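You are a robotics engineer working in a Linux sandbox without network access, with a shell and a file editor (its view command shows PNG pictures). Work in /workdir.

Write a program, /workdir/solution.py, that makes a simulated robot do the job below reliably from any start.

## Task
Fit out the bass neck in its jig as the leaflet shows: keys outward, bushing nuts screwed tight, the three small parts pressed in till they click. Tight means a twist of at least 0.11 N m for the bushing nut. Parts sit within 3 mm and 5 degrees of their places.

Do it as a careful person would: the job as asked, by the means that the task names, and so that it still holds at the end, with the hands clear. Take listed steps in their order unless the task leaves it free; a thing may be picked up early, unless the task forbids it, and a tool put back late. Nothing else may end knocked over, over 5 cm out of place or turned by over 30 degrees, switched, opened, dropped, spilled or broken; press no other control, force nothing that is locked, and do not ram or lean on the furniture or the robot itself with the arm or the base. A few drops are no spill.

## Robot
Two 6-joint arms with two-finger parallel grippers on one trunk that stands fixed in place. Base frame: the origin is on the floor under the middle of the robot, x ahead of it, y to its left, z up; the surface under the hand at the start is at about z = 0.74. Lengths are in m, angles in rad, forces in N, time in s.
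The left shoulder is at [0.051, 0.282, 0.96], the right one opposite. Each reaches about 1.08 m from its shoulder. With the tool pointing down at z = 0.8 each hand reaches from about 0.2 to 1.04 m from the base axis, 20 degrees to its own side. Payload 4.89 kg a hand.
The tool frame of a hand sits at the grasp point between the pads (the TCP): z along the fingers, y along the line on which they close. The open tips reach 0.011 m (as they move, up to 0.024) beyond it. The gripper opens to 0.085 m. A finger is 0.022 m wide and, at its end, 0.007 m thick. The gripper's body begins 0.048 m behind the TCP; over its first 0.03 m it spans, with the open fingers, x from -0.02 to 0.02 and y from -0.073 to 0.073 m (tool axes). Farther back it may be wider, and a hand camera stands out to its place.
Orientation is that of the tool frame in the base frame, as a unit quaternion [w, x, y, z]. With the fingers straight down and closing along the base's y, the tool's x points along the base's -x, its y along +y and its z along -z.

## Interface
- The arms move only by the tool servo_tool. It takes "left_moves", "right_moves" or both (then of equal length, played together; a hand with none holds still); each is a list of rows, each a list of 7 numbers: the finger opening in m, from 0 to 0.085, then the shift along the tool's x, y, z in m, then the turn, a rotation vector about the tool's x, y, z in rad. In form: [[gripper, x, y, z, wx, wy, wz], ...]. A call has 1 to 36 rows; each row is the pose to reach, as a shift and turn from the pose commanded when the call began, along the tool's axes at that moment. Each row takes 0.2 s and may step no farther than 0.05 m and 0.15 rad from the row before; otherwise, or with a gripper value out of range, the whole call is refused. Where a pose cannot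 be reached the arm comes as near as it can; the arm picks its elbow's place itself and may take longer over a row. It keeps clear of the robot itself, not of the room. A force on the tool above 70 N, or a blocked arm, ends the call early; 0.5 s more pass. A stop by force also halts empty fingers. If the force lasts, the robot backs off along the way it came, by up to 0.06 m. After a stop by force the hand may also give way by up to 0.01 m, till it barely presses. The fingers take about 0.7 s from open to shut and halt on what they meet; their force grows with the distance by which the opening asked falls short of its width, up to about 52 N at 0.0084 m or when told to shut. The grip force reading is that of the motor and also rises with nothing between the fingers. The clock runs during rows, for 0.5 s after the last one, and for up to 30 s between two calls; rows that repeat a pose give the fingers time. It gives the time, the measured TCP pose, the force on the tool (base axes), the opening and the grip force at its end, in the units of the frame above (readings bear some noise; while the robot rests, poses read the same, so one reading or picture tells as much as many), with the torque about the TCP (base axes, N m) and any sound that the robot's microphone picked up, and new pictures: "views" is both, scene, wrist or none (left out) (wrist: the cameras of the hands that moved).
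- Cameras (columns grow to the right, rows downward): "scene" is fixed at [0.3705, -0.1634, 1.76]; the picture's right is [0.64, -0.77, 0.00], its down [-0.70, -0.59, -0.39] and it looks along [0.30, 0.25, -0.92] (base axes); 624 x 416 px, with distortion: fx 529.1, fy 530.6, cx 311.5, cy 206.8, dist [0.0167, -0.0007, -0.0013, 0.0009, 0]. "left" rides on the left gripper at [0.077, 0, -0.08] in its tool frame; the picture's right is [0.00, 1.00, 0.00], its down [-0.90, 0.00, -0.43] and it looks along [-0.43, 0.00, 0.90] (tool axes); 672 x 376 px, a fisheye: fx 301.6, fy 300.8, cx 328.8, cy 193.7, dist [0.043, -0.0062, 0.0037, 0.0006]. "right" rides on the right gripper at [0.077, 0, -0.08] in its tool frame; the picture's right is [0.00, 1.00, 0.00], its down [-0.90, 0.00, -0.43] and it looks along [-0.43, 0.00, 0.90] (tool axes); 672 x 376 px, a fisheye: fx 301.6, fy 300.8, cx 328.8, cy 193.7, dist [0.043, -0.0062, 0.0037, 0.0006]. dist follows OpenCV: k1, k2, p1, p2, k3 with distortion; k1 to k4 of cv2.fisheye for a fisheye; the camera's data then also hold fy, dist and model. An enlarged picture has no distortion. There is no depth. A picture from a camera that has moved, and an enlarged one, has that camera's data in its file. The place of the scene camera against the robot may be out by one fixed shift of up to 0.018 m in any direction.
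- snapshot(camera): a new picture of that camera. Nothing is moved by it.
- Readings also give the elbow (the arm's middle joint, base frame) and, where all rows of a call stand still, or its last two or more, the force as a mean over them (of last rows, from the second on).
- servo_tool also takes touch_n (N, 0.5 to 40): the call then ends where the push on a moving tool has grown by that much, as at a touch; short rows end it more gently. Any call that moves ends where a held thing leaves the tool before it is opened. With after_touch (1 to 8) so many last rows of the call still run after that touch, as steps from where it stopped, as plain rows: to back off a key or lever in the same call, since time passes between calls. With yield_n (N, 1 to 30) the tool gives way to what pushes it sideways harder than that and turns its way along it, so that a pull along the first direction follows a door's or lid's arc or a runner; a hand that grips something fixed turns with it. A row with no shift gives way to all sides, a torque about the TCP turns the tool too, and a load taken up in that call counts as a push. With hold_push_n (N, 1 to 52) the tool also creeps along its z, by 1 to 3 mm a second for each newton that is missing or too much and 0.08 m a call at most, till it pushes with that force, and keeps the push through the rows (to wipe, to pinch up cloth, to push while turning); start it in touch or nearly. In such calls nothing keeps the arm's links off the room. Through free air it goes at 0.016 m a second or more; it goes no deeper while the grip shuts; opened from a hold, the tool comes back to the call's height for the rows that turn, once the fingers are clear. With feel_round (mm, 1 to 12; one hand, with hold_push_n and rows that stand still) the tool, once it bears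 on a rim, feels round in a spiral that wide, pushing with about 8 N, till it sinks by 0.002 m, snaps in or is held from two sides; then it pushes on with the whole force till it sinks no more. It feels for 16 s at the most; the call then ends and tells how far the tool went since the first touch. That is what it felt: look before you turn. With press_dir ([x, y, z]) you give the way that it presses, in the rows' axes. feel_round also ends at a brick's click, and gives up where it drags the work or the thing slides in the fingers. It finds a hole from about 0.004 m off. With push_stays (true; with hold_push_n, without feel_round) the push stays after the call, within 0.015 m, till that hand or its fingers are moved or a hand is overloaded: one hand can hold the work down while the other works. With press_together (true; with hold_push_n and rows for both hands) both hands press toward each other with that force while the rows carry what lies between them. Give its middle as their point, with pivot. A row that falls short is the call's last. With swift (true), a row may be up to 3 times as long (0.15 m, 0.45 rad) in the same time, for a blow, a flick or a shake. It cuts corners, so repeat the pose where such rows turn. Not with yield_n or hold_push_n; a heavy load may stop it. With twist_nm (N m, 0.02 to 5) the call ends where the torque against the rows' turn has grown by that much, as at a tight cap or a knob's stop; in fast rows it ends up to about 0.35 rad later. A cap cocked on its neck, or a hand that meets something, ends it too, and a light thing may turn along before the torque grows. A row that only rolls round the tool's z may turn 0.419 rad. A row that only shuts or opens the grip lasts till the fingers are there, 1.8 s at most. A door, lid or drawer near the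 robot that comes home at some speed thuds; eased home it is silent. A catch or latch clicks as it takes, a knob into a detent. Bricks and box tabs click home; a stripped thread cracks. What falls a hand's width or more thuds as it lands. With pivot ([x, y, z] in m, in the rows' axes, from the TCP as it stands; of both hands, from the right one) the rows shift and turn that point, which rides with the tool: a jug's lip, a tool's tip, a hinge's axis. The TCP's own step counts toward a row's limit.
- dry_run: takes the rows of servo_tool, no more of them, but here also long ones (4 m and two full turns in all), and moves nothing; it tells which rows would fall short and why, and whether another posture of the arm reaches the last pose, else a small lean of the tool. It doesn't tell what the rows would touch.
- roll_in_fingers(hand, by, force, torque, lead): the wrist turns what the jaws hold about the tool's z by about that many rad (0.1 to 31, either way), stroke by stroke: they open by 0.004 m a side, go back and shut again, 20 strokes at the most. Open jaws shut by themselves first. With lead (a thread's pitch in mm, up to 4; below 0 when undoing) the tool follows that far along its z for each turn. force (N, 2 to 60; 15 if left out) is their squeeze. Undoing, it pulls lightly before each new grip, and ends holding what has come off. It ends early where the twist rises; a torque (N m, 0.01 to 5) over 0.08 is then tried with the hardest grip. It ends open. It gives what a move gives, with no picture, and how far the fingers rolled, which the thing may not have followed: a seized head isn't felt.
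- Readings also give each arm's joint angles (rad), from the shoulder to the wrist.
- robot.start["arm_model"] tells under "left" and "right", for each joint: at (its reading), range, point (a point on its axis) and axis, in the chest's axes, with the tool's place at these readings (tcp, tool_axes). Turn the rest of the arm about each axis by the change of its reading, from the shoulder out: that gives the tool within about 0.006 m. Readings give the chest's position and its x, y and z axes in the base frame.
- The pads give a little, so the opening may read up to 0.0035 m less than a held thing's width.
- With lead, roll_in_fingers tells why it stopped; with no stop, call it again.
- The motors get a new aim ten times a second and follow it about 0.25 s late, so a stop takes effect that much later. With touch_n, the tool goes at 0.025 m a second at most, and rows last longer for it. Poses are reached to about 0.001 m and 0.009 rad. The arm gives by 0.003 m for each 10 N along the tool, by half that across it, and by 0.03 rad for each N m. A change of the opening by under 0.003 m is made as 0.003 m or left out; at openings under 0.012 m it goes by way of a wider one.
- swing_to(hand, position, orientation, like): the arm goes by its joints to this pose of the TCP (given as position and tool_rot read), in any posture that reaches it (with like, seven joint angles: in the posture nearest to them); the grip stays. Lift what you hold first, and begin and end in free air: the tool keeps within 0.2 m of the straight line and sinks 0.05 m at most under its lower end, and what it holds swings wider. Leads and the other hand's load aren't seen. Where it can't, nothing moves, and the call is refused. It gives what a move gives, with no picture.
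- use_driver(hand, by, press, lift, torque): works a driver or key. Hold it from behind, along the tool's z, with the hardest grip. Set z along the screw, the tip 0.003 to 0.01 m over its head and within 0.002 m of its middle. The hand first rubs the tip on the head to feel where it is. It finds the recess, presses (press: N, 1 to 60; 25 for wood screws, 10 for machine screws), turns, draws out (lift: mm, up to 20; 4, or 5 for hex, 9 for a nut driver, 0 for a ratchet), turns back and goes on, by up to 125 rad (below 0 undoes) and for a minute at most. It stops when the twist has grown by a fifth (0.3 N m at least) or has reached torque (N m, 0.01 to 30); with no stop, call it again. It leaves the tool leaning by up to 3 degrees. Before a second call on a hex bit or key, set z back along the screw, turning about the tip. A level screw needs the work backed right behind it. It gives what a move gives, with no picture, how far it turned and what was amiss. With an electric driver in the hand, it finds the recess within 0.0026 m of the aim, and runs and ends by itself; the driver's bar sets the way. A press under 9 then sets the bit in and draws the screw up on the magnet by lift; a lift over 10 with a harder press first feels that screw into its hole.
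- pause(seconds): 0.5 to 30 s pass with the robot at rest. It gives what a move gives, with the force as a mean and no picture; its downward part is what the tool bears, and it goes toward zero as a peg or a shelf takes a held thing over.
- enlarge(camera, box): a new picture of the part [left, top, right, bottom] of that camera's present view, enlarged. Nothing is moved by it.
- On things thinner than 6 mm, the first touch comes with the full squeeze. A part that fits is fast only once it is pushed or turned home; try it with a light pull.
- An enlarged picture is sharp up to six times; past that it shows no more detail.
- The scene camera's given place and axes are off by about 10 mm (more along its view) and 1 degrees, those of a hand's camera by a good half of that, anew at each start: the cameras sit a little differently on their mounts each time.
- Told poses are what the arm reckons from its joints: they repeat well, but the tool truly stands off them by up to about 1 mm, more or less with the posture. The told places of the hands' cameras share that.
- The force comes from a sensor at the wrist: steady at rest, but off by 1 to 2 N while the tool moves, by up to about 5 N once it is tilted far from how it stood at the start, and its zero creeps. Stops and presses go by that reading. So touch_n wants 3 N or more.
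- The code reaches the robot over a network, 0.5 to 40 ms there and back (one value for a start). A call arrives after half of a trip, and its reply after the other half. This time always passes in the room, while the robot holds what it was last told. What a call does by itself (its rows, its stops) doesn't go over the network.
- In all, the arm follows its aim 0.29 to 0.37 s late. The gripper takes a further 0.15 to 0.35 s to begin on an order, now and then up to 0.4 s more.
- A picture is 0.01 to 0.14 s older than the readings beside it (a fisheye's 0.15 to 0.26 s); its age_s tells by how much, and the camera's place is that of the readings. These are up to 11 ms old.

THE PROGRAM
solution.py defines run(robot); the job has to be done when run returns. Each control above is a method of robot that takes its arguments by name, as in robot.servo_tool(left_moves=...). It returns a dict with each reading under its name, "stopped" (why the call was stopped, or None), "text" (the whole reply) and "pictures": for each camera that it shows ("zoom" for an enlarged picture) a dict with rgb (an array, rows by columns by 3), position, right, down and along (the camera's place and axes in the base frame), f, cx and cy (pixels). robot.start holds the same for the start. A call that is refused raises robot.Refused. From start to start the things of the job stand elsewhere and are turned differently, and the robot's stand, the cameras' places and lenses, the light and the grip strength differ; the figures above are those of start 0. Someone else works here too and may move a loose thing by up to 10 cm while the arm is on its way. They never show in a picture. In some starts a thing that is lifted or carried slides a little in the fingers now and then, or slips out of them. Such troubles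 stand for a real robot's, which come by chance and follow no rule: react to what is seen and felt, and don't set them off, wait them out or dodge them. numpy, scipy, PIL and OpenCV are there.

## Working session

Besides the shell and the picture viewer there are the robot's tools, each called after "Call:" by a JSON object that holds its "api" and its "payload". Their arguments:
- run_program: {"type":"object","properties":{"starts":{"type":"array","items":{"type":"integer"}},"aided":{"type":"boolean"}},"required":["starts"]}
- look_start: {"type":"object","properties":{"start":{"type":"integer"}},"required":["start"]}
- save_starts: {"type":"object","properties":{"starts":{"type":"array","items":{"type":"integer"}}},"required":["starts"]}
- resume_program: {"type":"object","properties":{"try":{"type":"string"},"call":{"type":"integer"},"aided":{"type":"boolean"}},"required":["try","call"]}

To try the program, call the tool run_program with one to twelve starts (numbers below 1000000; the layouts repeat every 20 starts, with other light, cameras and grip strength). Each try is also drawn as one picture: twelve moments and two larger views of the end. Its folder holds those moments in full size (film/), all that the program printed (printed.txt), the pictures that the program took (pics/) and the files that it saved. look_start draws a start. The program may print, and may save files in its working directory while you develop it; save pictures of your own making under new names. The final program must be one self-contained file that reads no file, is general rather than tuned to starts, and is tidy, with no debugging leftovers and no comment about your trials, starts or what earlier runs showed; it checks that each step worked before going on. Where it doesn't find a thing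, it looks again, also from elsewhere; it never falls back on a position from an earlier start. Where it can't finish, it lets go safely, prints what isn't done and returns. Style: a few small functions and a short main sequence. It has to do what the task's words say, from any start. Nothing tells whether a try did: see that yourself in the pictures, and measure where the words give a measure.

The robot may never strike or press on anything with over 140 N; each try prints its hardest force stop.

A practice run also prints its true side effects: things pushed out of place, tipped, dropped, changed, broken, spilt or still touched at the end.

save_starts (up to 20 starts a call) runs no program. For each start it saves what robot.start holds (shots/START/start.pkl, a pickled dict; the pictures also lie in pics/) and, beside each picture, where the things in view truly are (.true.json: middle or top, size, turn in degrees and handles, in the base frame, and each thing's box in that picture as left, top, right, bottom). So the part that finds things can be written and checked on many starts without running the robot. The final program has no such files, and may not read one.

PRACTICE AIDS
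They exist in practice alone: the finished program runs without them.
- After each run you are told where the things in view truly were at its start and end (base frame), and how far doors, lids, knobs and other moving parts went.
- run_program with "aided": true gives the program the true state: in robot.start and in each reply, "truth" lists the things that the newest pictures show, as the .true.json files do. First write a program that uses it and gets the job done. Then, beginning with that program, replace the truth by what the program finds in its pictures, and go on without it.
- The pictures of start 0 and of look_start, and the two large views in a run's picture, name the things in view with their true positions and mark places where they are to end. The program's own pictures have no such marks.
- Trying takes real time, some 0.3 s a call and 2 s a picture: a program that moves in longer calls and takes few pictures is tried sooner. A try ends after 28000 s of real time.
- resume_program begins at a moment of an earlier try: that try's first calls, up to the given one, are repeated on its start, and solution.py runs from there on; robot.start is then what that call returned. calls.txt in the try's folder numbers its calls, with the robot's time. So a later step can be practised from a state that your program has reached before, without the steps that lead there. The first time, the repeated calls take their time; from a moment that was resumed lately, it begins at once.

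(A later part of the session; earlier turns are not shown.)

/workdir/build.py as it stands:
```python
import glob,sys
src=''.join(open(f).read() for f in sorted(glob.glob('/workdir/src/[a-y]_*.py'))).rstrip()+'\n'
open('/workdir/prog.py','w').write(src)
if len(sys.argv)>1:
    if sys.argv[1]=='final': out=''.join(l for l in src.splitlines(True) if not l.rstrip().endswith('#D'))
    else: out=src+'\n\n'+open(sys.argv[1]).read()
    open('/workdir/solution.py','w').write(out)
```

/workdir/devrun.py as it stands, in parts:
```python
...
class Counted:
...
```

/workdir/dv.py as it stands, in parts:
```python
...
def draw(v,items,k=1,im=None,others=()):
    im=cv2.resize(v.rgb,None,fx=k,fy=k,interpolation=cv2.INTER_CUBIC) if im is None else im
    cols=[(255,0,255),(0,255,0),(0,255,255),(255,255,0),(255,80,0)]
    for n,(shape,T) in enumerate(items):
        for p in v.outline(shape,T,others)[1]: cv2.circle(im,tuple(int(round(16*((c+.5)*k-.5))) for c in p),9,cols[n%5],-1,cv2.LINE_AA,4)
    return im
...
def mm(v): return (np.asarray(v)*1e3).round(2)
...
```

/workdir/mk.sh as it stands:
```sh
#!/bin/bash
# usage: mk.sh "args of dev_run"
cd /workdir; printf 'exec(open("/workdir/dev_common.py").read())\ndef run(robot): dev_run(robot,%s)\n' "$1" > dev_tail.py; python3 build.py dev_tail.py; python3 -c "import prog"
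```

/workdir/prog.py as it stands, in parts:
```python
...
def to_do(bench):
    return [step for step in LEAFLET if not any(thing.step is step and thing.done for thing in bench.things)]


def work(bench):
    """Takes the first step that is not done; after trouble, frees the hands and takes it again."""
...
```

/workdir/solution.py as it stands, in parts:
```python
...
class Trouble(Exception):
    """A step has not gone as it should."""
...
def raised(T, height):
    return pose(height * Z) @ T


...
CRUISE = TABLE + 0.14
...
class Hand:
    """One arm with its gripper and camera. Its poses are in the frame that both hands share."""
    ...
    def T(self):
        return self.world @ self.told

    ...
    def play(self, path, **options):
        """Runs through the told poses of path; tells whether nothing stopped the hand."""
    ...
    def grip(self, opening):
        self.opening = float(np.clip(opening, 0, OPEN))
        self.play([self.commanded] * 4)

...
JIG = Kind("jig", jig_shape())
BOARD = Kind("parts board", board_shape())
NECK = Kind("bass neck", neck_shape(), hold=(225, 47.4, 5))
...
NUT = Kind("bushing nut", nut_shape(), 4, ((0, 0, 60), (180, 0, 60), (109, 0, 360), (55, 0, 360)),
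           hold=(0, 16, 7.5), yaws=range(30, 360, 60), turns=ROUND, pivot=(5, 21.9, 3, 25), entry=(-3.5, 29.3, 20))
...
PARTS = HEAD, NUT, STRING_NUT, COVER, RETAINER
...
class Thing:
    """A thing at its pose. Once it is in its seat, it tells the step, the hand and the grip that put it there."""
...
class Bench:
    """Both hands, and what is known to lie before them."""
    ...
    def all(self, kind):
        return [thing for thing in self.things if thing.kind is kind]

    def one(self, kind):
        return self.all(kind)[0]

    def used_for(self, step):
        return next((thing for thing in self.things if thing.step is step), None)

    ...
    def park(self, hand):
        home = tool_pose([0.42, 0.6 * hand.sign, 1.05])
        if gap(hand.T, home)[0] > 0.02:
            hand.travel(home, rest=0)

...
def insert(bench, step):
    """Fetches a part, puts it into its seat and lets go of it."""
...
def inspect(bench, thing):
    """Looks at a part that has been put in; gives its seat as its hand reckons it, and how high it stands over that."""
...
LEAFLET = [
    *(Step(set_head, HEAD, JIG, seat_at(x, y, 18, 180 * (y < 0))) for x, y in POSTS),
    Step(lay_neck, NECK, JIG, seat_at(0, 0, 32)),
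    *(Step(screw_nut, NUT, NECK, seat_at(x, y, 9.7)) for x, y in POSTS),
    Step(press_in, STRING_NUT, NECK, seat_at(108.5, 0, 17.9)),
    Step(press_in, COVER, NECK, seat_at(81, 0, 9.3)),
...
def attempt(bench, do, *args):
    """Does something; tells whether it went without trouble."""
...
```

```bash
cd /workdir && cat src/h_handle.py src/i_fit.py
```

```text
# ---------------------------------------------------------------- handling

CAMERA_UP, CAMERA_DOWN = np.radians([-62, 43])
UPRIGHT, INVERTED = np.radians([15, 160])


@dataclass
class Load:
    """A held thing, its width and its pose in the tool's frame."""
    thing: Thing
    width: float
    held: np.ndarray


def best(options, trouble):
    """The rest of the option with the greatest merit."""
    options = ranked(option for option in options if option[0] > -np.inf)
    if not options:
        raise Trouble(trouble)
    log("merit", f"{options[0][0]:.2f} of", len(options))  #D
    return options[0][1:]


def look_between(hand, kind, T):
    """A picture of the part of a thing that lies at the fingertips of a tool at T."""
    return hand.look(apply(T, 0.02 * Z), min(0.2, 3 * kind.shape.radius + 0.04))


def pick(bench, hand, thing, grip, width, room=ROOM, low=False):
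    """Takes a thing with the tool at the pose grip in its frame; low is a light grip close over the top that it lies on."""
    kind, others = thing.kind, bench.solids(thing.middle, thing)
    hand.opening = width + 2 * room
    across = (thing.T @ grip)[:3, 1]
    up = (Z - across[2] * across) / (1 - across[2] ** 2)
    bench.go(hand, pose(0.045 * up) @ thing.T @ grip)
    view = look_between(hand, kind, thing.T @ grip)
    found = refine([view], kind.shape, thing.T, LYING, (2, 1.2, 0.7, 0.4), others)
    log("pick", hand.side, kind.name, view.n, f"e {evidence([view], kind.shape, found, others):.2f}", mm(apply(found, kind.shape.middle) - thing.middle), f"yaw {np.degrees(yaw_of(thing.T @ grip @ pose(R=DOWN))):.0f}")  #D
    snap("pick", [view], [(kind.shape, found)])  #D
    if evidence([view], kind.shape, found, others) < 0.35:
        raise Trouble(f"the {kind.name} is not where it was")
    thing.T, T = found, found @ grip
    hand.settle(pose(0.04 * up) @ T, within=1 * MM)
    touched = hand.touch_down(T[2, 3] + 4 * MM, step=5 * MM, up=up)
    if not touched:
        hand.settle(pose(4 * MM * up) @ T, within=0.5 * MM)
        touched = hand.touch_down(T[2, 3] - 3 * MM * low, up=up)
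    log("  down", touched, mm(hand.T[:3, 3] - T[:3, 3]))  #D
    if touched and hand.T[2, 3] > T[2, 3] + 2 * MM:
        raise Trouble(f"the fingers land on something at the {kind.name}")
    if touched:
        hand.rise(tip_reach(width) - tip_reach(hand.opening) + 0.4 * MM)
    hand.grip(width - 5 * MM if low else 0)
    held = inv(grip)
    held[[0, 2], 3] = (inv(hand.T) @ thing.T)[[0, 2], 3]
    hand.load = Load(thing, max(hand.width, width), held)
    log("  grip", mm(hand.width), "of", mm(width), hand.read("grip_force"), hand.read("contact_force"), mm(hand.T[:3, 3] - T[:3, 3]))  #D
    bench.drop(thing)
    if not (hand.holds and hand.rise(0.03) and hand.holds):
        raise Trouble(f"the {kind.name} is not in the hand")


def carry(bench, hand, goal):
    """Brings the load to a pose. Where the neck has to be turned round, that is done in front of the jig."""
    goal = goal @ inv(hand.load.held)
    if hand.load.thing.kind is NECK and gap(hand.T, goal)[1] > 0.5:
        place = [bench.one(JIG).T[0, 3] - 0.07, goal[1, 3], CRUISE]
        for T in (hand.T, goal):
            bench.go(hand, pose(place, T[:3, :3]))
    bench.go(hand, goal)
    if not hand.holds:
        raise Trouble(f"the {hand.load.thing.kind.name} has slipped out")


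def release(hand, room=ROOM):
    hand.grip(hand.load.width + 2 * room)
    hand.load = None
    hand.rise(0.04)


def resting_places(bench, hand, pitch):
    """Poses of the tool, at a pitch, in which its load is down on a free part of the bench, with their merits."""
    load, jig = hand.load, bench.one(JIG).T[:3, 3]
    places = np.array([[max(0.34, jig[0] - x), jig[1] - y, TABLE + 0.01]
                       for x in (0.14, 0.19, 0.24) for y in np.arange(-0.15, 0.46, 0.05)])
    room = np.min([thing.distance(places) for thing in bench.things], axis=0).clip(0, 0.08)
    worth = 30 * room - norm(places - hand.T[:3, 3], axis=1)
    tips = level(rect(-0.011, 0.011, 0, 0), tip_reach(load.width))
    points = np.r_[apply(load.held, load.thing.kind.shape.points), tips]
    for k, yaw in product(np.argsort(-worth)[:8], np.radians(ROUND)):
        T = tool_pose((0, 0, 0), yaw, pitch)
        T[:3, 3] = [*(places[k] - apply(T @ load.held, load.thing.kind.shape.middle))[:2], TABLE - apply(T, points)[:, 2].min()]
        top_away = (T @ load.held)[0, 2]
        yield worth[k] - 0.5 * top_away + bench.ease(hand, raised(T, 2 * MM), load.width + 4 * ROOM), T


def set_down(bench, hand, pitch=0.0):
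    """Lays the load down: the neck where it was first found, a part on a free place."""
    load = hand.load
    if load.thing.kind is NECK:
        load.thing.T = bench.neck_place
    else:
        load.thing.T = best(resting_places(bench, hand, pitch), "there is no free place on the bench")[0] @ load.held
    carry(bench, hand, raised(load.thing.T, 0.025))
    hand.touch_down(hand.T[2, 3] - 0.018, step=5 * MM) or hand.touch_down(hand.T[2, 3] - 0.012)
    log("set down", pp(load.thing.T), mm(hand.T[:3, 3] - (load.thing.T @ inv(load.held))[:3, 3]), f"yaw {np.degrees(yaw_of(hand.T @ pose(R=DOWN))):.0f} pitch {np.degrees(pitch):.0f}")  #D
    snap("down", [look_between(hand, load.thing.kind, hand.T)], [(load.thing.kind.shape, hand.T @ load.held)])  #D
    release(hand, 2 * ROOM)
    bench.add(load.thing)


def turning_holds(thing):
    """Ways to take a part that does not stand by a leaning hand, and to turn it toward upright."""
    tilt, up = tilt_of(thing.T), thing.T[:3, 2]
    (along, width, depth), lean = np.multiply(thing.kind.pivot[:3], MM), np.radians(thing.kind.pivot[3])
    point = apply(thing.T, along * Z)
    height = point[2] - thing.points[:, 2].min() - 0.5 * MM
    aside = max(-6 * MM, 11 * MM - (height - depth * np.cos(lean)) / np.sin(lean))
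    inverted = tilt > INVERTED
    tops = np.arctan2(*thing.T[1::-1, 0]) + np.radians([*thing.kind.turns, 180]) if inverted else [np.arctan2(up[1], up[0])]
    for top, side in product(tops, (1, -1)):
        T = tool_pose(point, top + np.pi * (side > 0), side * lean) @ pose([-side * aside, 0, depth - tip_reach(width)])
        pitch = np.clip(side * (lean - tilt), CAMERA_UP, CAMERA_DOWN)
        left = tilt - abs(pitch - side * lean)
        if (thing.kind.is_round or abs(T[:3, 1] @ thing.T[:3, 1]) > 0.98) and left < 0.45 or inverted:
            yield 4 - left, T, width, pitch


def pinches(thing):
    """Ways to take a part from straight above, also with the fingers off its middle, and to leave it as it lies."""
    tilt = tilt_of(thing.T)
    ahead = thing.T[:3, 2 if UPRIGHT < tilt < INVERTED else 0]
    any_way = thing.kind.is_round and not UPRIGHT < tilt < INVERTED
    usual = thing.T[2, 3] + thing.kind.hold[1] * MM if tilt < UPRIGHT else thing.middle[2] - 2 * MM
    heights = {usual, np.clip(thing.points[:, 2].max() - 4 * MM, usual, usual + 4 * MM)}
    for yaw, aside, tips in product(range(0, 360, 15 if any_way else 90), (0, -7 * MM, 7 * MM), heights):
        T = tool_pose([*thing.core[:2], tips], np.arctan2(ahead[1], ahead[0]) + np.radians(yaw))
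        across = apply(inv(T), thing.points[thing.points[:, 2] > tips])[:, 1]
        width = np.ptp(across)
        yield -30 * abs(aside) - 40 * (tips - usual), T @ pose([aside, across.min() + width / 2, -tip_reach(width)]), width, 0


def hold_options(bench, thing):
    """Ways to take a part and lay it down again: their merit, the hand, its pose, the width, the room and the last pitch."""
    holds = [*pinches(thing), *(turning_holds(thing) if tilt_of(thing.T) > UPRIGHT else ())]
    return [(worth + bench.ease(hand, T, width + 2 * room), hand, T, width, room, pitch)
            for hand, room, (worth, T, width, pitch) in product(bench.hands, (ROOM, 2.5 * MM), holds)]


def shift(bench, thing):
    """Brings a part to a free place, and nearer to upright if it can."""
    hand, T, width, room, pitch = best(hold_options(bench, thing), f"the {thing.kind.name} is out of the fingers' reach")
    pick(bench, hand, thing, inv(thing.T) @ T, width, room, low=pitch != 0)
    set_down(bench, hand, pitch)


def let_go(bench):
    """Frees the hands after trouble, and lifts them. A neck that has fallen may have scattered the loose parts."""
    for hand in bench.hands:
        if hand.load:
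            hand.grip(hand.opening)
        if hand.load and not hand.holds:
            for thing in bench.loose(PARTS) if hand.load.thing.kind is NECK else ():
                bench.drop(thing)
            bench.lost_at, width, hand.load = hand.T[:3, 3], hand.load.width, None
            hand.grip(width + 2 * ROOM)
        hand.rise(max(0.001, CRUISE - hand.T[2, 3]))
        if hand.load:
            set_down(bench, hand, np.arcsin(-hand.T[2, 0]))


def withdraw(bench):
    """Takes the hands away; what one of them still holds is lowered till it rests, and let go."""
    for hand in bench.hands:
        if hand.load:
            hand.touch_down(TABLE, step=5 * MM)
            release(hand)
        bench.park(hand)


# ---------------------------------------------------------------- fitting

TIGHT = 0.16
MISSES = [size * MM * np.array([*signs, 0]) for size in (0, 0.6, 1.2) for signs in ((1, 1), (-1, -1), (1, -1), (-1, 1))][2:]


def look_again(bench, thing):
    """The thing as it lies now, or None if it has gone."""
    bench.drop(thing)
    if thing.kind is not NECK:
        return examine(bench, [thing.kind], thing.core)
    views = sum((look_at(bench, apply(thing.T, [x, 0, 0.02]), 0.25, 0.22, [0]) for x in (0.02, 0.2, 0.38)), [])
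    others = bench.solids(thing.middle, within=0.3)
    T = refine(views, NECK.shape, thing.T, AFLOAT, (4, 3, 2, 1, 0.6, 0.4), others)
    log("neck", f"{evidence(views, NECK.shape, T, others):.2f}", pp(T), [v.n for v in views])  #D
    if evidence(views, NECK.shape, T, others) < 0.5:
        return None
    bench.add(Thing(NECK, T))
    return bench.one(NECK)


def fitting_options(bench, thing, seat):
    """Ways to take an upright thing to a seat: their merit, the hand, the grip, and the turn about the seat's axis."""
    opening = thing.kind.hold[0] * MM + 2 * ROOM
    turns = [pose(R=rot(turn * Z)) for turn in np.radians(thing.kind.turns)]
    for hand, (worth, grip) in product(bench.hands, thing.kind.grips()):
        worth += bench.ease(hand, thing.T @ grip, opening)
        for turn in turns if worth > -np.inf else ():
            yield worth + bench.ease(hand, raised(seat @ turn @ grip, 4 * MM), opening), hand, grip, turn


def fetch(bench, step):
    """Takes a loose thing of the step's kind in the hold for fitting; gives the hand and the seat in the base's frame."""
    kind, seat = step.kind, bench.one(step.base).T @ step.seat
    for _ in range(7):
        search(bench, [kind])
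        if not bench.loose([kind]):
            raise Trouble(f"no loose {kind.name} is found")
        thing = look_again(bench, min(bench.loose([kind]), key=lambda thing: norm(thing.middle - seat[:3, 3])))
        if not thing:
            continue
        options = list(fitting_options(bench, thing, seat)) if kind is NECK or tilt_of(thing.T) < UPRIGHT else []
        ease = max((option[0] for option in options), default=-np.inf)
        if kind is NECK or ease > -0.8 or ease > ranked(hold_options(bench, thing))[0][0] - 0.4:
            hand, grip, turn = best(options, "the neck is out of the fingers' reach")
            pick(bench, hand, thing, grip, kind.hold[0] * MM)
            if abs(hand.width - kind.hold[0] * MM) > 3 * MM:
                raise Trouble(f"the {kind.name} sits askew in the fingers")
            return hand, step.seat @ turn
        shift(bench, thing)
    raise Trouble(f"the {kind.name} does not come to stand")


def base_in_view(bench, view, base, near, held=()):
    """The pose of the base as one picture shows it round a point."""
    slack = np.array([2 * MM, 2 * MM, 0.01 * MM, 1e-4, 1e-4, 0.005])
    others = [*bench.solids(near, base), *held]
    return refine([view], base.kind.shape, base.T, slack, (1.5, 1, 0.6, 0.4), others, frame=pose(near))


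def sight(bench, hand, base, seat):
    """Measures the load, which may have slid, and the base in one picture; gives the tool's pose that seats the load."""
    kind, tool = hand.load.thing.kind, hand.T
    view, pads, T = look_between(hand, kind, tool), tool @ pose(0.016 * Z), tool @ hand.load.held
    slack = np.array([3 * MM, 0.5 * MM, (2 if kind is NECK else 0.01) * MM, 0.01, 0.015, 0.05])
    tipped = [pads @ pose(R=rot(pitch * Y)) @ inv(pads) @ T for pitch in np.arange(-0.4, 0.41, 0.05)]
    slid = scan([view], kind.shape, tipped, np.arange(-0.012, 0.012, 0.5 * MM)[:, None] * tool[:3, 0])[:3]
    fits = [refine([view], kind.shape, U, slack, (1, 0.7, 0.4, 0.3), frame=pads) for _, U in [(0, T), *slid]]
    sure, T = ranked((evidence([view], kind.shape, U, reach=0.3) - 0.05 * (U is not fits[0]), U) for U in fits)[0]
    log("sight", view.n, np.round([evidence([view], kind.shape, U, reach=0.3) for U in fits], 2), mm((inv(tool) @ T)[:3, 3] - hand.load.held[:3, 3]), mm(rotvec(inv(tool) @ T @ inv(hand.load.held))), end="")  #D
    if sure < 0.3 or not hand.holds:
        raise Trouble(f"the {kind.name} is not seen in the hand")
    hand.load.held = inv(tool) @ T
    found = base_in_view(bench, view, base, tool[:3, 3], [(kind.shape, T)])
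    log("base", mm(apply(found @ inv(base.T), tool[:3, 3]) - tool[:3, 3]), f"{evidence([view], base.kind.shape, found, [(kind.shape, T)]):.2f}")  #D
    snap("sight", [view], [(kind.shape, T), (base.kind.shape, found)])  #D
    return found @ seat @ inv(hand.load.held)


def feel_rim(bench, hand, base, seat):
    """Sets the load on the rim beside its seat, and learns from that how far it stands out of the fingers."""
    aside, rim, _ = np.multiply(hand.load.thing.kind.entry, MM)
    beside = pose(base.T[:3, :3] @ [aside, aside, 0]) @ raised(sight(bench, hand, base, seat), rim)
    hand.settle(raised(beside, 0.014), within=0.6 * MM)
    if not (hand.touch_down(beside[2, 3] + 3 * MM, step=4 * MM) or hand.touch_down(beside[2, 3] - 4 * MM)):
        raise Trouble(f"the {hand.load.thing.kind.name} does not meet the rim")
    log("rim", mm(hand.T[:3, 3] - beside[:3, 3]), hand.read("contact_force"))  #D
    hand.load.held = inv(hand.T) @ raised(hand.T @ hand.load.held, beside[2, 3] - hand.T[2, 3])


def insert(bench, step):
    """Fetches a part, puts it into its seat and lets go of it."""
    hand, seat = fetch(bench, step)
    base, thing = bench.one(step.base), hand.load.thing
    _, rim, sink = np.multiply(step.kind.entry, MM)
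    hand.heard = ""
    carry(bench, hand, raised(base.T @ seat, rim + 0.02))
    feel_rim(bench, hand, base, seat)
    for miss in MISSES:
        hand.rise(8 * MM)
        goal = sight(bench, hand, base, seat) @ pose(miss)
        hand.settle(raised(goal, rim + 2 * MM))
        hand.touch_down(goal[2, 3] - 2 * MM)
        if hand.T[2, 3] < goal[2, 3] + rim - 0.6 * MM:
            hand.push(8)
        log("in", mm(hand.T[:3, 3] - goal[:3, 3]), hand.read("contact_force"))  #D
        if hand.T[2, 3] < goal[2, 3] + rim - sink and hand.holds or "snap" in hand.heard:
            thing.T, thing.step, thing.hand, thing.grip = base.T @ seat, step, hand, inv(hand.load.held)
            release(hand)
            bench.add(thing)
            return thing
    raise Trouble(f"the {step.kind.name} does not go in")


def inspect(bench, thing):
    """Looks at a part that has been put in; gives its seat as its hand reckons it, and how high it stands over that."""
    hand, base, shape = thing.hand, bench.one(thing.step.base), thing.kind.shape
    hand.opening = thing.kind.hold[0] * MM + 2 * ROOM
    bench.go(hand, raised(thing.T @ thing.grip, 0.04))
    view, others = look_between(hand, thing.kind, thing.T @ thing.grip), bench.solids(thing.middle, thing)
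    seat = base_in_view(bench, view, base, thing.middle) @ inv(base.T) @ thing.T
    turned = [seat @ pose(R=rot(turn * Z)) for turn in (np.arange(0, 1, 0.1) if thing.kind is NUT else [0])]
    T = scan([view], shape, turned, np.arange(-2, 9, 0.5)[:, None] * MM * Z, others)[0][1]
    T = refine([view], shape, T, np.array([0.4 * MM, 0.4 * MM, 3 * MM, 0.03, 0.03, 0.1]), (1, 0.6, 0.4), others)
    log("inspect", view.n, pp(inv(seat) @ T), f"{evidence([view], shape, T, others):.2f}")  #D
    snap("inspect", [view], [(shape, T)])  #D
    if evidence([view], shape, T, others) < 0.4:
        bench.drop(thing)
        raise Trouble(f"the {thing.kind.name} is not in its seat")
    return seat, T[2, 3] - seat[2, 3]


def set_head(bench, step):
    head = bench.used_for(step) or insert(bench, step)
    if inspect(bench, head)[1] > 3.5 * MM:
        bench.drop(head)
        raise Trouble("the machine head is not down in its pocket")
    head.done = True


def screw_nut(bench, step):
    nut = bench.used_for(step) or insert(bench, step)
    seat, height = inspect(bench, nut)
    hand, goal = nut.hand, seat @ nut.grip
    hand.settle(raised(goal, 0.036))
    hand.touch_down(goal[2, 3] + max(height, 2 * MM), step=4 * MM)
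    for _ in range(6):
        hand.settle(pose([*goal[:2, 3], min(hand.T[2, 3], goal[2, 3] + max(height, 2 * MM))], hand.T[:3, :3]))
        tight, height = hand.roll(31, lead=1.0, torque=TIGHT), 3 * MM
        if tight:
            break
    hand.rise(0.04)
    if inspect(bench, nut)[1] > 1.8 * MM or not tight:
        raise Trouble("the bushing nut has not come down tight")
    nut.done = True


def press(part, seat, height):
    """Presses with shut fingers, harder and harder, till the part clicks."""
    hand, top = part.hand, apply(seat, part.kind.shape.points[:, 2].max() * Z)
    home = pose(top + tip_reach(0) * Z, (seat @ part.grip)[:3, :3])
    hand.grip(0)
    hand.settle(raised(home, max(height, 0) + 6 * MM))
    hand.touch_down(home[2, 3] - 2 * MM)
    for force in (20, 35, 52, 52):
        if "snap" not in hand.heard:
            hand.push(force)
            log("push", force, mm(hand.T[:3, 3] - home[:3, 3]), hand.read("contact_force"))  #D
    hand.rise(0.03)


def press_in(bench, step):
    part = bench.used_for(step) or insert(bench, step)
    if "snap" not in part.hand.heard:
        press(part, *inspect(bench, part))
    if inspect(bench, part)[1] > 3 * MM or "snap" not in part.hand.heard:
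        raise Trouble(f"the {step.kind.name} has not clicked home")
    part.done = True


def heads_stand(bench):
    """Tells whether the machine heads are all seen in their pockets, and forgets those that are not."""
    views = look_round(bench, apply(bench.one(JIG).T, 0.04 * Z), 0.22)
    for head in bench.all(HEAD):
        others = bench.solids(head.middle, head)
        T = refine(views, HEAD.shape, head.T, RESTING, (1.5, 1, 0.6), others)
        log("head", f"{evidence(views, HEAD.shape, T, others):.2f}", pp(inv(head.T) @ T), [v.n for v in views])  #D
        if evidence(views, HEAD.shape, T, others) < 0.35 or gap(T, head.T)[0] > 3 * MM:
            bench.drop(head)
    return not missing(bench, [HEAD])


def clear_way(bench, neck):
    """Shifts the loose parts that the neck, once it is laid, would rest on or keep the fingers from."""
    for _ in range(8):
        near = [thing for thing in bench.loose(PARTS) if neck.distance([thing.middle]) < 0.06]
        bench.things.append(neck)
        blocked = [t for t in near if neck.distance(t.points).min() < 4 * MM or ranked(hold_options(bench, t))[0][0] < -0.6]
        bench.things.remove(neck)
        if not blocked:
            return True
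        thing = look_again(bench, blocked[0])
        if thing and not bench.one(NECK).on_table and ranked(hold_options(bench, thing))[0][0] < -0.6:
            return False
        if thing:
            shift(bench, thing)
        search(bench, PARTS)
    return False


def lower_neck(bench, hand, step):
    """Brings the holes of the neck down over the posts."""
    jig = bench.one(JIG)
    carry(bench, hand, raised(jig.T @ step.seat, 0.08))
    for miss in MISSES:
        hand.move(raised(sight(bench, hand, jig, step.seat), 0.05), step=0.02, rest=2)
        log("  load", hand.read("contact_force"), hand.read("wrist_torque"))  #D
        goal = sight(bench, hand, jig, step.seat) @ pose(2 * miss)
        hand.settle(raised(goal, 0.045))
        hand.touch_down(goal[2, 3] - 3 * MM, step=4 * MM, force=6)
        log("neck in", mm(hand.T[:3, 3] - goal[:3, 3]), hand.read("contact_force"), hand.read("wrist_torque"))  #D
        if hand.T[2, 3] < goal[2, 3] + 4 * MM:
            return release(hand)
        hand.rise(goal[2, 3] + 0.07 - hand.T[2, 3])
    raise Trouble("the neck does not go over the posts")


def lay_neck(bench, step):
    seat = bench.one(JIG).T @ step.seat
    search(bench, (NECK, *PARTS))
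    if missing(bench, [NECK]):
        raise Trouble("the neck is not found")
    if not (heads_stand(bench) and clear_way(bench, Thing(NECK, seat))) or missing(bench, PARTS):
        if not bench.one(NECK).on_table:
            set_down(bench, fetch(bench, step)[0])
        raise Trouble("the jig is not ready for the neck")
    lower_neck(bench, fetch(bench, step)[0], step)
    bench.add(Thing(NECK, seat))
    neck = look_again(bench, bench.one(NECK))
    if not neck or gap(neck.T, seat)[0] > 2.5 * MM or gap(neck.T, seat)[1] > 0.02 or not heads_stand(bench):
        raise Trouble("the neck does not lie in its place")
    neck.T, neck.step, neck.done = pose([*neck.T[:2, 3], seat[2, 3]], rot(yaw_of(neck.T) * Z)), step, True


# ---------------------------------------------------------------- the leaflet

TRIES = 10


@dataclass(eq=False)
class Step:
    """Something to do with a thing of a kind, whose seat is a pose in the frame of the base."""
    do: object
    kind: Kind
    base: Kind
    seat: np.ndarray


def seat_at(x, y, z, yaw=0):
    return pose(np.array([x, y, z]) * MM, rot(np.radians(yaw) * Z))


LEAFLET = [
    *(Step(set_head, HEAD, JIG, seat_at(x, y, 18, 180 * (y < 0))) for x, y in POSTS),
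    Step(lay_neck, NECK, JIG, seat_at(0, 0, 32)),
    *(Step(screw_nut, NUT, NECK, seat_at(x, y, 9.7)) for x, y in POSTS),
    Step(press_in, STRING_NUT, NECK, seat_at(108.5, 0, 18.2)),
    Step(press_in, COVER, NECK, seat_at(81, 0, 10.2)),
    Step(press_in, RETAINER, NECK, seat_at(52, 0, 7)),
]


def attempt(bench, do, *args):
    """Does something; tells whether it went without trouble."""
    try:
        do(bench, *args)
        return True
    except (Trouble, bench.refused) as trouble:
        print(f"Trouble: {trouble}")
        return False


def to_do(bench):
    return [step for step in LEAFLET if not any(thing.step is step and thing.done for thing in bench.things)]


def work(bench):
    """Takes the first step that is not done; after trouble, frees the hands and takes it again."""
    taken = []
    while to_do(bench) and taken.count(to_do(bench)[0]) < TRIES:
        step = to_do(bench)[0]
        taken.append(step)
        log("\n-- step", LEAFLET.index(step), step.kind.name)  #D
        if not attempt(bench, step.do, step) and not any(attempt(bench, let_go) for _ in range(3)):
            break
        checkpoint(bench)  #D


def run(robot):
    bench = Bench(robot)
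    if attempt(bench, take_stock) or attempt(bench, take_stock):
        work(bench)
    attempt(bench, withdraw)
    left = [step.kind.name for step in to_do(bench)]
    print("Not done: " + ", ".join(left) if left else "The neck is fitted out.")
```

```bash
cd /workdir && cat devrun.py stats.py; cat dv.py
```

```text
"dev-only helpers for runs"
import pickle, numpy as np, cv2, time
class Counted:
    def __init__(s,robot): s.__dict__.update(r=robot,n=0,start=robot.start,Refused=robot.Refused,last=robot.start)
    def __getattr__(s,name):
        f=getattr(s.r,name)
        def g(**k):
            s.n+=1; s.last=f(**k); return s.last
        return g
import re,sys,glob,numpy as np,collections
np.set_printoptions(linewidth=200,suppress=True)
ex=collections.defaultdict(list); ins=collections.defaultdict(list); pk=collections.defaultdict(list); sg=collections.defaultdict(list); inn=collections.defaultdict(list); rim=collections.defaultdict(list)
for pat in sys.argv[1:]:
  for f in sorted(glob.glob(f'runs/{pat}/log.txt')):
    cur=None
    for l in open(f):
        if m:=re.match(r'-- step \d+ (.*)',l): cur=m[1]
        if m:=re.search(r"examine ([\d.]+) \('([a-z ]+)', '\[(.*)\] yaw .* tilt ([\d.]+)'",l):
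            ex[m[2]].append(float(m[1]))
            if float(m[1])<.88 or (float(m[4])>15 and m[2]!='string nut'): print(f.split('/')[1],l.strip())
        if m:=re.search(r"inspect \d+ \[(.*)\] yaw.* ([\d.]+)$",l): ins[cur].append((float(m[1].split()[2]),float(m[2])))
        if m:=re.search(r"pick \w+ ([a-z ]+) \d+ e ([\d.]+)",l): pk[m[1]].append(float(m[2]))
        if m:=re.search(r"sight \d+ \[([^\]]*)\]",l): sg[cur].append(max(map(float,m[1].split())))
        if m:=re.search(r"^ +(?:neck )?in \[([^\]]*)\]",l): inn[cur].append(float(m[1].split()[2]))
        if m:=re.search(r"^ +rim \[([^\]]*)\]",l): rim[cur].append(float(m[1].split()[2]))
q=lambda v:np.round(np.percentile(v,[0,10,50,90,100]),2) if len(v) else ''
for name,d in (('examine',ex),('pick',pk),('sight',sg),('rim',rim),('in',inn)):
    for k,v in d.items(): print(name,k,len(v),q(v))
for k,v in ins.items(): v=np.array(v); print('inspect',k,len(v),q(v[:,0]),q(v[:,1]))
"dev helpers"
import pickle, json, time
import numpy as np, cv2
from prog import *
np.set_printoptions(suppress=True,precision=4,linewidth=170)
def sheet(name,ims,cols=3,scale=1.0):
    ims=[cv2.resize(i,None,fx=scale,fy=scale,interpolation=cv2.INTER_AREA if scale<1 else cv2.INTER_CUBIC) for i in ims]
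    h=max(i.shape[0] for i in ims); w=max(i.shape[1] for i in ims); rows=(len(ims)+cols-1)//cols
    M=np.zeros((h*rows,w*min(cols,len(ims)),3),np.uint8)
    for k,i in enumerate(ims): M[(k//cols)*h:(k//cols)*h+i.shape[0],(k%cols)*w:(k%cols)*w+i.shape[1]]=i
    cv2.imwrite(name,M[...,::-1])
def draw(v,items,k=1,im=None,others=()):
    im=cv2.resize(v.rgb,None,fx=k,fy=k,interpolation=cv2.INTER_CUBIC) if im is None else im
    cols=[(255,0,255),(0,255,0),(0,255,255),(255,255,0),(255,80,0)]
    for n,(shape,T) in enumerate(items):
        for p in v.outline(shape,T,others)[1]: cv2.circle(im,tuple(int(round(16*((c+.5)*k-.5))) for c in p),9,cols[n%5],-1,cv2.LINE_AA,4)
    return im
def cut(v,im,P,half,k=1):
    c=(v.project(P)*k).astype(int); im=cv2.copyMakeBorder(im,half,half,half,half,0); c=np.clip(c,0,im.shape[0]-2*half)
    return im[c[1]:c[1]+2*half,c[0]:c[0]+2*half]
class FakeHand:
    def __init__(s): s.world,s.mount,s.white,s.width=np.eye(4),np.zeros(6),np.ones(3),.085
def load(path):
    d=pickle.load(open(path,'rb')); V=[]; H={'left':FakeHand(),'right':FakeHand()}
    for side in H:
        px=np.concatenate([q['pic']['rgb'][::8,::8].reshape(-1,3) for q in d['views'] if q['side']==side and q['tag']=='survey'] or [d['start']['pictures'][side]['rgb'].reshape(-1,3)])
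        H[side].white=np.median(px,0)
    for q in d['views']:
        H[q['side']].width=q['width']; v=View(q['pic'],q['tool'][:3,:3],H[q['side']]); v.side,v.tag=q['side'],q['tag']; V.append(v)
    return d,V,H
def recorded(run,idx=None):
    R=pickle.load(open(f'/workdir/runs/{run}/views.pkl','rb')); out=[]
    for i in (range(len(R)) if idx is None else idx):
        q=R[i]; h=FakeHand(); h.__dict__.update(q); C=q['told_tool']@q['on_tool']
        v=View(dict(rgb=cv2.imread(f'/workdir/runs/{run}/v{i:03d}.png')[...,::-1].copy(),f=q['f'],cx=q['centre'][0],cy=q['centre'][1],position=C[:3,3],right=C[:3,0],down=C[:3,1],along=C[:3,2]),q['told_tool'][:3,:3],h)
        v.side,v.target,v.span,v.n,v.call=q['side'],q['target'],q['span'],i,q['call']; out.append(v)
    return out
import glob,sys
sys.path.insert(0,'/workdir/tmp')
def rundir(s): return [p.split('/')[-1] for p in sorted(glob.glob(f'/workdir/runs/02[01]_start{s}'))][0]
def state(s): return pickle.load(open(f'/workdir/runs/{rundir(s)}/state.pkl','rb'))
def cal_views(s,side):
    R=pickle.load(open(f'/workdir/runs/{rundir(s)}/views.pkl','rb')); st=state(s)
    idx=[i for i in range(st['first']) if R[i]['side']==side]; V=recorded(rundir(s),idx)
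    for v in V: v.white=[h['white'] for h in st['hands'] if h['side']==side][0]
    return V
def mm(v): return (np.asarray(v)*1e3).round(2)
def pp(T): return f"{mm(T[:3,3])} yaw {np.degrees(yaw_of(T)):.2f} tilt {np.degrees(tilt_of(T)):.2f}"
def survey_views(s):
    st=state(s); C=pickle.load(open('/workdir/tmp/cals.pkl','rb'))[s]; T=C['right'][1]; jig=pose([*T[:2,3],TABLE],rot(yaw_of(T)*Z))
    n=len(pickle.load(open(f'/workdir/runs/{rundir(s)}/views.pkl','rb'))); V=recorded(rundir(s),range(st['first'],n))
    for v in V: v.place(pose(jig[:3,3]-C[v.side][1][:3,3]),C[v.side][0])
    return V,jig
def truth(s):
    from o import things
    return things(s%20)
def bench_of(s,J):
    B=pickle.load(open('/workdir/tmp/bigs.pkl','rb'))[s]; b=Bench.__new__(Bench); b.hands=[]
    b.things=[Thing(JIG,J),Thing(NECK,B["bass neck"]),Thing(BOARD,B["parts board"])]; return b
SMALL={k.name:k for k in PARTS}
```

```bash
cd /workdir && cat > dev_common.py <<'EOF'
import sys, pickle, time, json, os; sys.path.insert(0,'/workdir')
from devrun import Counted
from dv import sheet, draw, cut
cv2.setNumThreads(1)
KINDS={k.name:k for k in (JIG,BOARD,NECK,*PARTS)}
COUNT=[0]; STOP=[None]
class Enough(Exception): pass
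def checkpoint(b):
    n=b.hands[0].robot.n; k=COUNT[0]; COUNT[0]+=1
    pickle.dump(dict(n=n,ground=b.ground,lost_at=b.lost_at,neck_place=b.neck_place,start=START[0],hands=[{k:v for k,v in h.__dict__.items() if k not in('robot','load','reply')}|dict(reply={k:v for k,v in h.reply.items() if k not in('pictures','truth')}) for h in b.hands],
        things=[(t.kind.name,t.T,t.step and LEAFLET.index(t.step),t.hand and b.hands.index(t.hand),t.grip,t.done) for t in b.things]),open(f'state{k:02d}.pkl','wb'))
    print(f'== state {k} at call {n}, real {time.time()-T0:.0f} s, cpu {time.process_time():.0f} s, sim {b.hands[0].robot.last.get("time_s")}',flush=True)
    if STOP[0] is not None and (not to_do(b) or LEAFLET.index(to_do(b)[0])>=STOP[0]): raise Enough
def load_state(robot,path):
    d=pickle.load(open(f'/workdir/runs/{path}.pkl','rb')); b=Bench.__new__(Bench); b.hands=[]; robot.start=START[0]=d['start']; robot.n=d['n']
    for q in d['hands']:
        h=Hand.__new__(Hand); h.__dict__.update(q); h.robot=robot; h.load=None; b.hands.append(h)
    b.things=[Thing(KINDS[t[0]],t[1],None if t[2] is None else LEAFLET[t[2]],None if t[3] is None else b.hands[t[3]],t[4],t[5] if len(t)>5 else t[2] is not None) for t in d['things']]
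    b.ground,b.lost_at,b.refused,b.neck_place=d['ground'],d['lost_at'],robot.Refused,d.get('neck_place')
    if b.neck_place is None and b.all(NECK): b.neck_place=b.one(NECK).T
    return b
START=[None]; T0=time.time()
def snap(name,views,items,others=()):
    for v in views: cv2.imwrite(f'd{v.n:03d}_{name}.jpg',draw(v,items,others=others)[...,::-1])
LOG=open('log.txt','w'); _print=print
def log(*a,**k): _print('   ',*a,**k,file=LOG,flush=True)
def print(*a,**k):
    k.pop('flush',0); _print(*a,**k,file=LOG,flush=True)
    if not str(a[0]).startswith(('--','==')): _print(*a,**k,flush=True)
REC=[]
_look=Hand.look
def _rec(self,target,span):
    v=_look(self,target,span); v.side=self.side
    cv2.imwrite(f'v{len(REC):03d}.png',v.rgb[...,::-1],[cv2.IMWRITE_PNG_COMPRESSION,1])
    REC.append(dict(f=v.f,centre=v.centre,told_tool=v.told_tool,on_tool=v.on_tool,width=self.width,world=self.world,mount=self.mount,side=self.side,target=np.array(target),span=span,call=self.robot.n,
        truth=self.robot.last.get('truth')))
    v.n=len(REC)-1; pickle.dump(REC,open('views.pkl','wb')); return v
Hand.look=_rec
def only_put(bench,step):
    nut=bench.used_for(step) or insert(bench,step); inspect(bench,nut); nut.done=True
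# practice only: let a load fall on its way, to try the recovery
FAULTS={}; CARRIES={}
_carry=carry
def carry(bench,hand,goal):
    name=hand.load.thing.kind.name; CARRIES[name]=k=CARRIES.get(name,0)+1
    share=FAULTS.get(name,{}).get(k)
    if share is None: return _carry(bench,hand,goal)
    G=goal@inv(hand.load.held); bench.park(bench.hands[hand is bench.hands[0]])
    path=hand.path(*[raised(T,max(0,CRUISE-T[2,3])) for T in (hand.T,G)],G)
    if share>0: hand.play(path[:max(1,int(share*len(path)))])
    keep,load=hand.opening,hand.load; hand.load=None; hand.grip(load.width+.014); hand.grip(keep); hand.load=load
    print(f'PRACTICE DROP of {name} at',mm(hand.T[:3,3]))
    raise Trouble(f'the {name} has slipped out')
def dev_run(robot,resume=None,roll=(5,6,7,8),stop=None,faults=None):
    robot=Counted(robot); STOP[0]=stop
    key=round(float(robot.start['left_position'][0]),4)
    if callable(faults): faults=faults(np.random.default_rng(int(key*1e4)))
    FAULTS.update(faults or {})
    for k,s in enumerate(LEAFLET):
        if s.kind is NUT and k not in roll: s.do=only_put
    try:
        if resume: b=load_state(robot,resume); ok=True
        else:
            START[0]={k:v for k,v in robot.start.items() if k!='truth'}
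            b=Bench(robot); ok=attempt(b,take_stock) or attempt(b,take_stock); checkpoint(b)
        if ok: work(b)
    except Enough: pass
    attempt(b,withdraw)
    print('RESULT left:',[LEAFLET.index(s) for s in to_do(b)],f'real {time.time()-T0:.0f} s')
EOF
sed -i "s/re.match(r'-- step/re.match(r' *-- step/" stats.py
./mk.sh "roll=(5,)"; tail -3 solution.py; free -m; du -sh runs; df -h /workdir | tail -1
```

```text
exec(open("/workdir/dev_common.py").read())
def run(robot): dev_run(robot,roll=(5,))
               total        used        free      shared  buff/cache   available
Mem:            3984         377        3424          13         414        3607
Swap:              0           0           0
2.8G	runs
/dev/vda        252G  4.2G   77G   6% /
```

```bash
cd /workdir && ./mk.sh "roll=(8,)"
```

```text
(no output)
```

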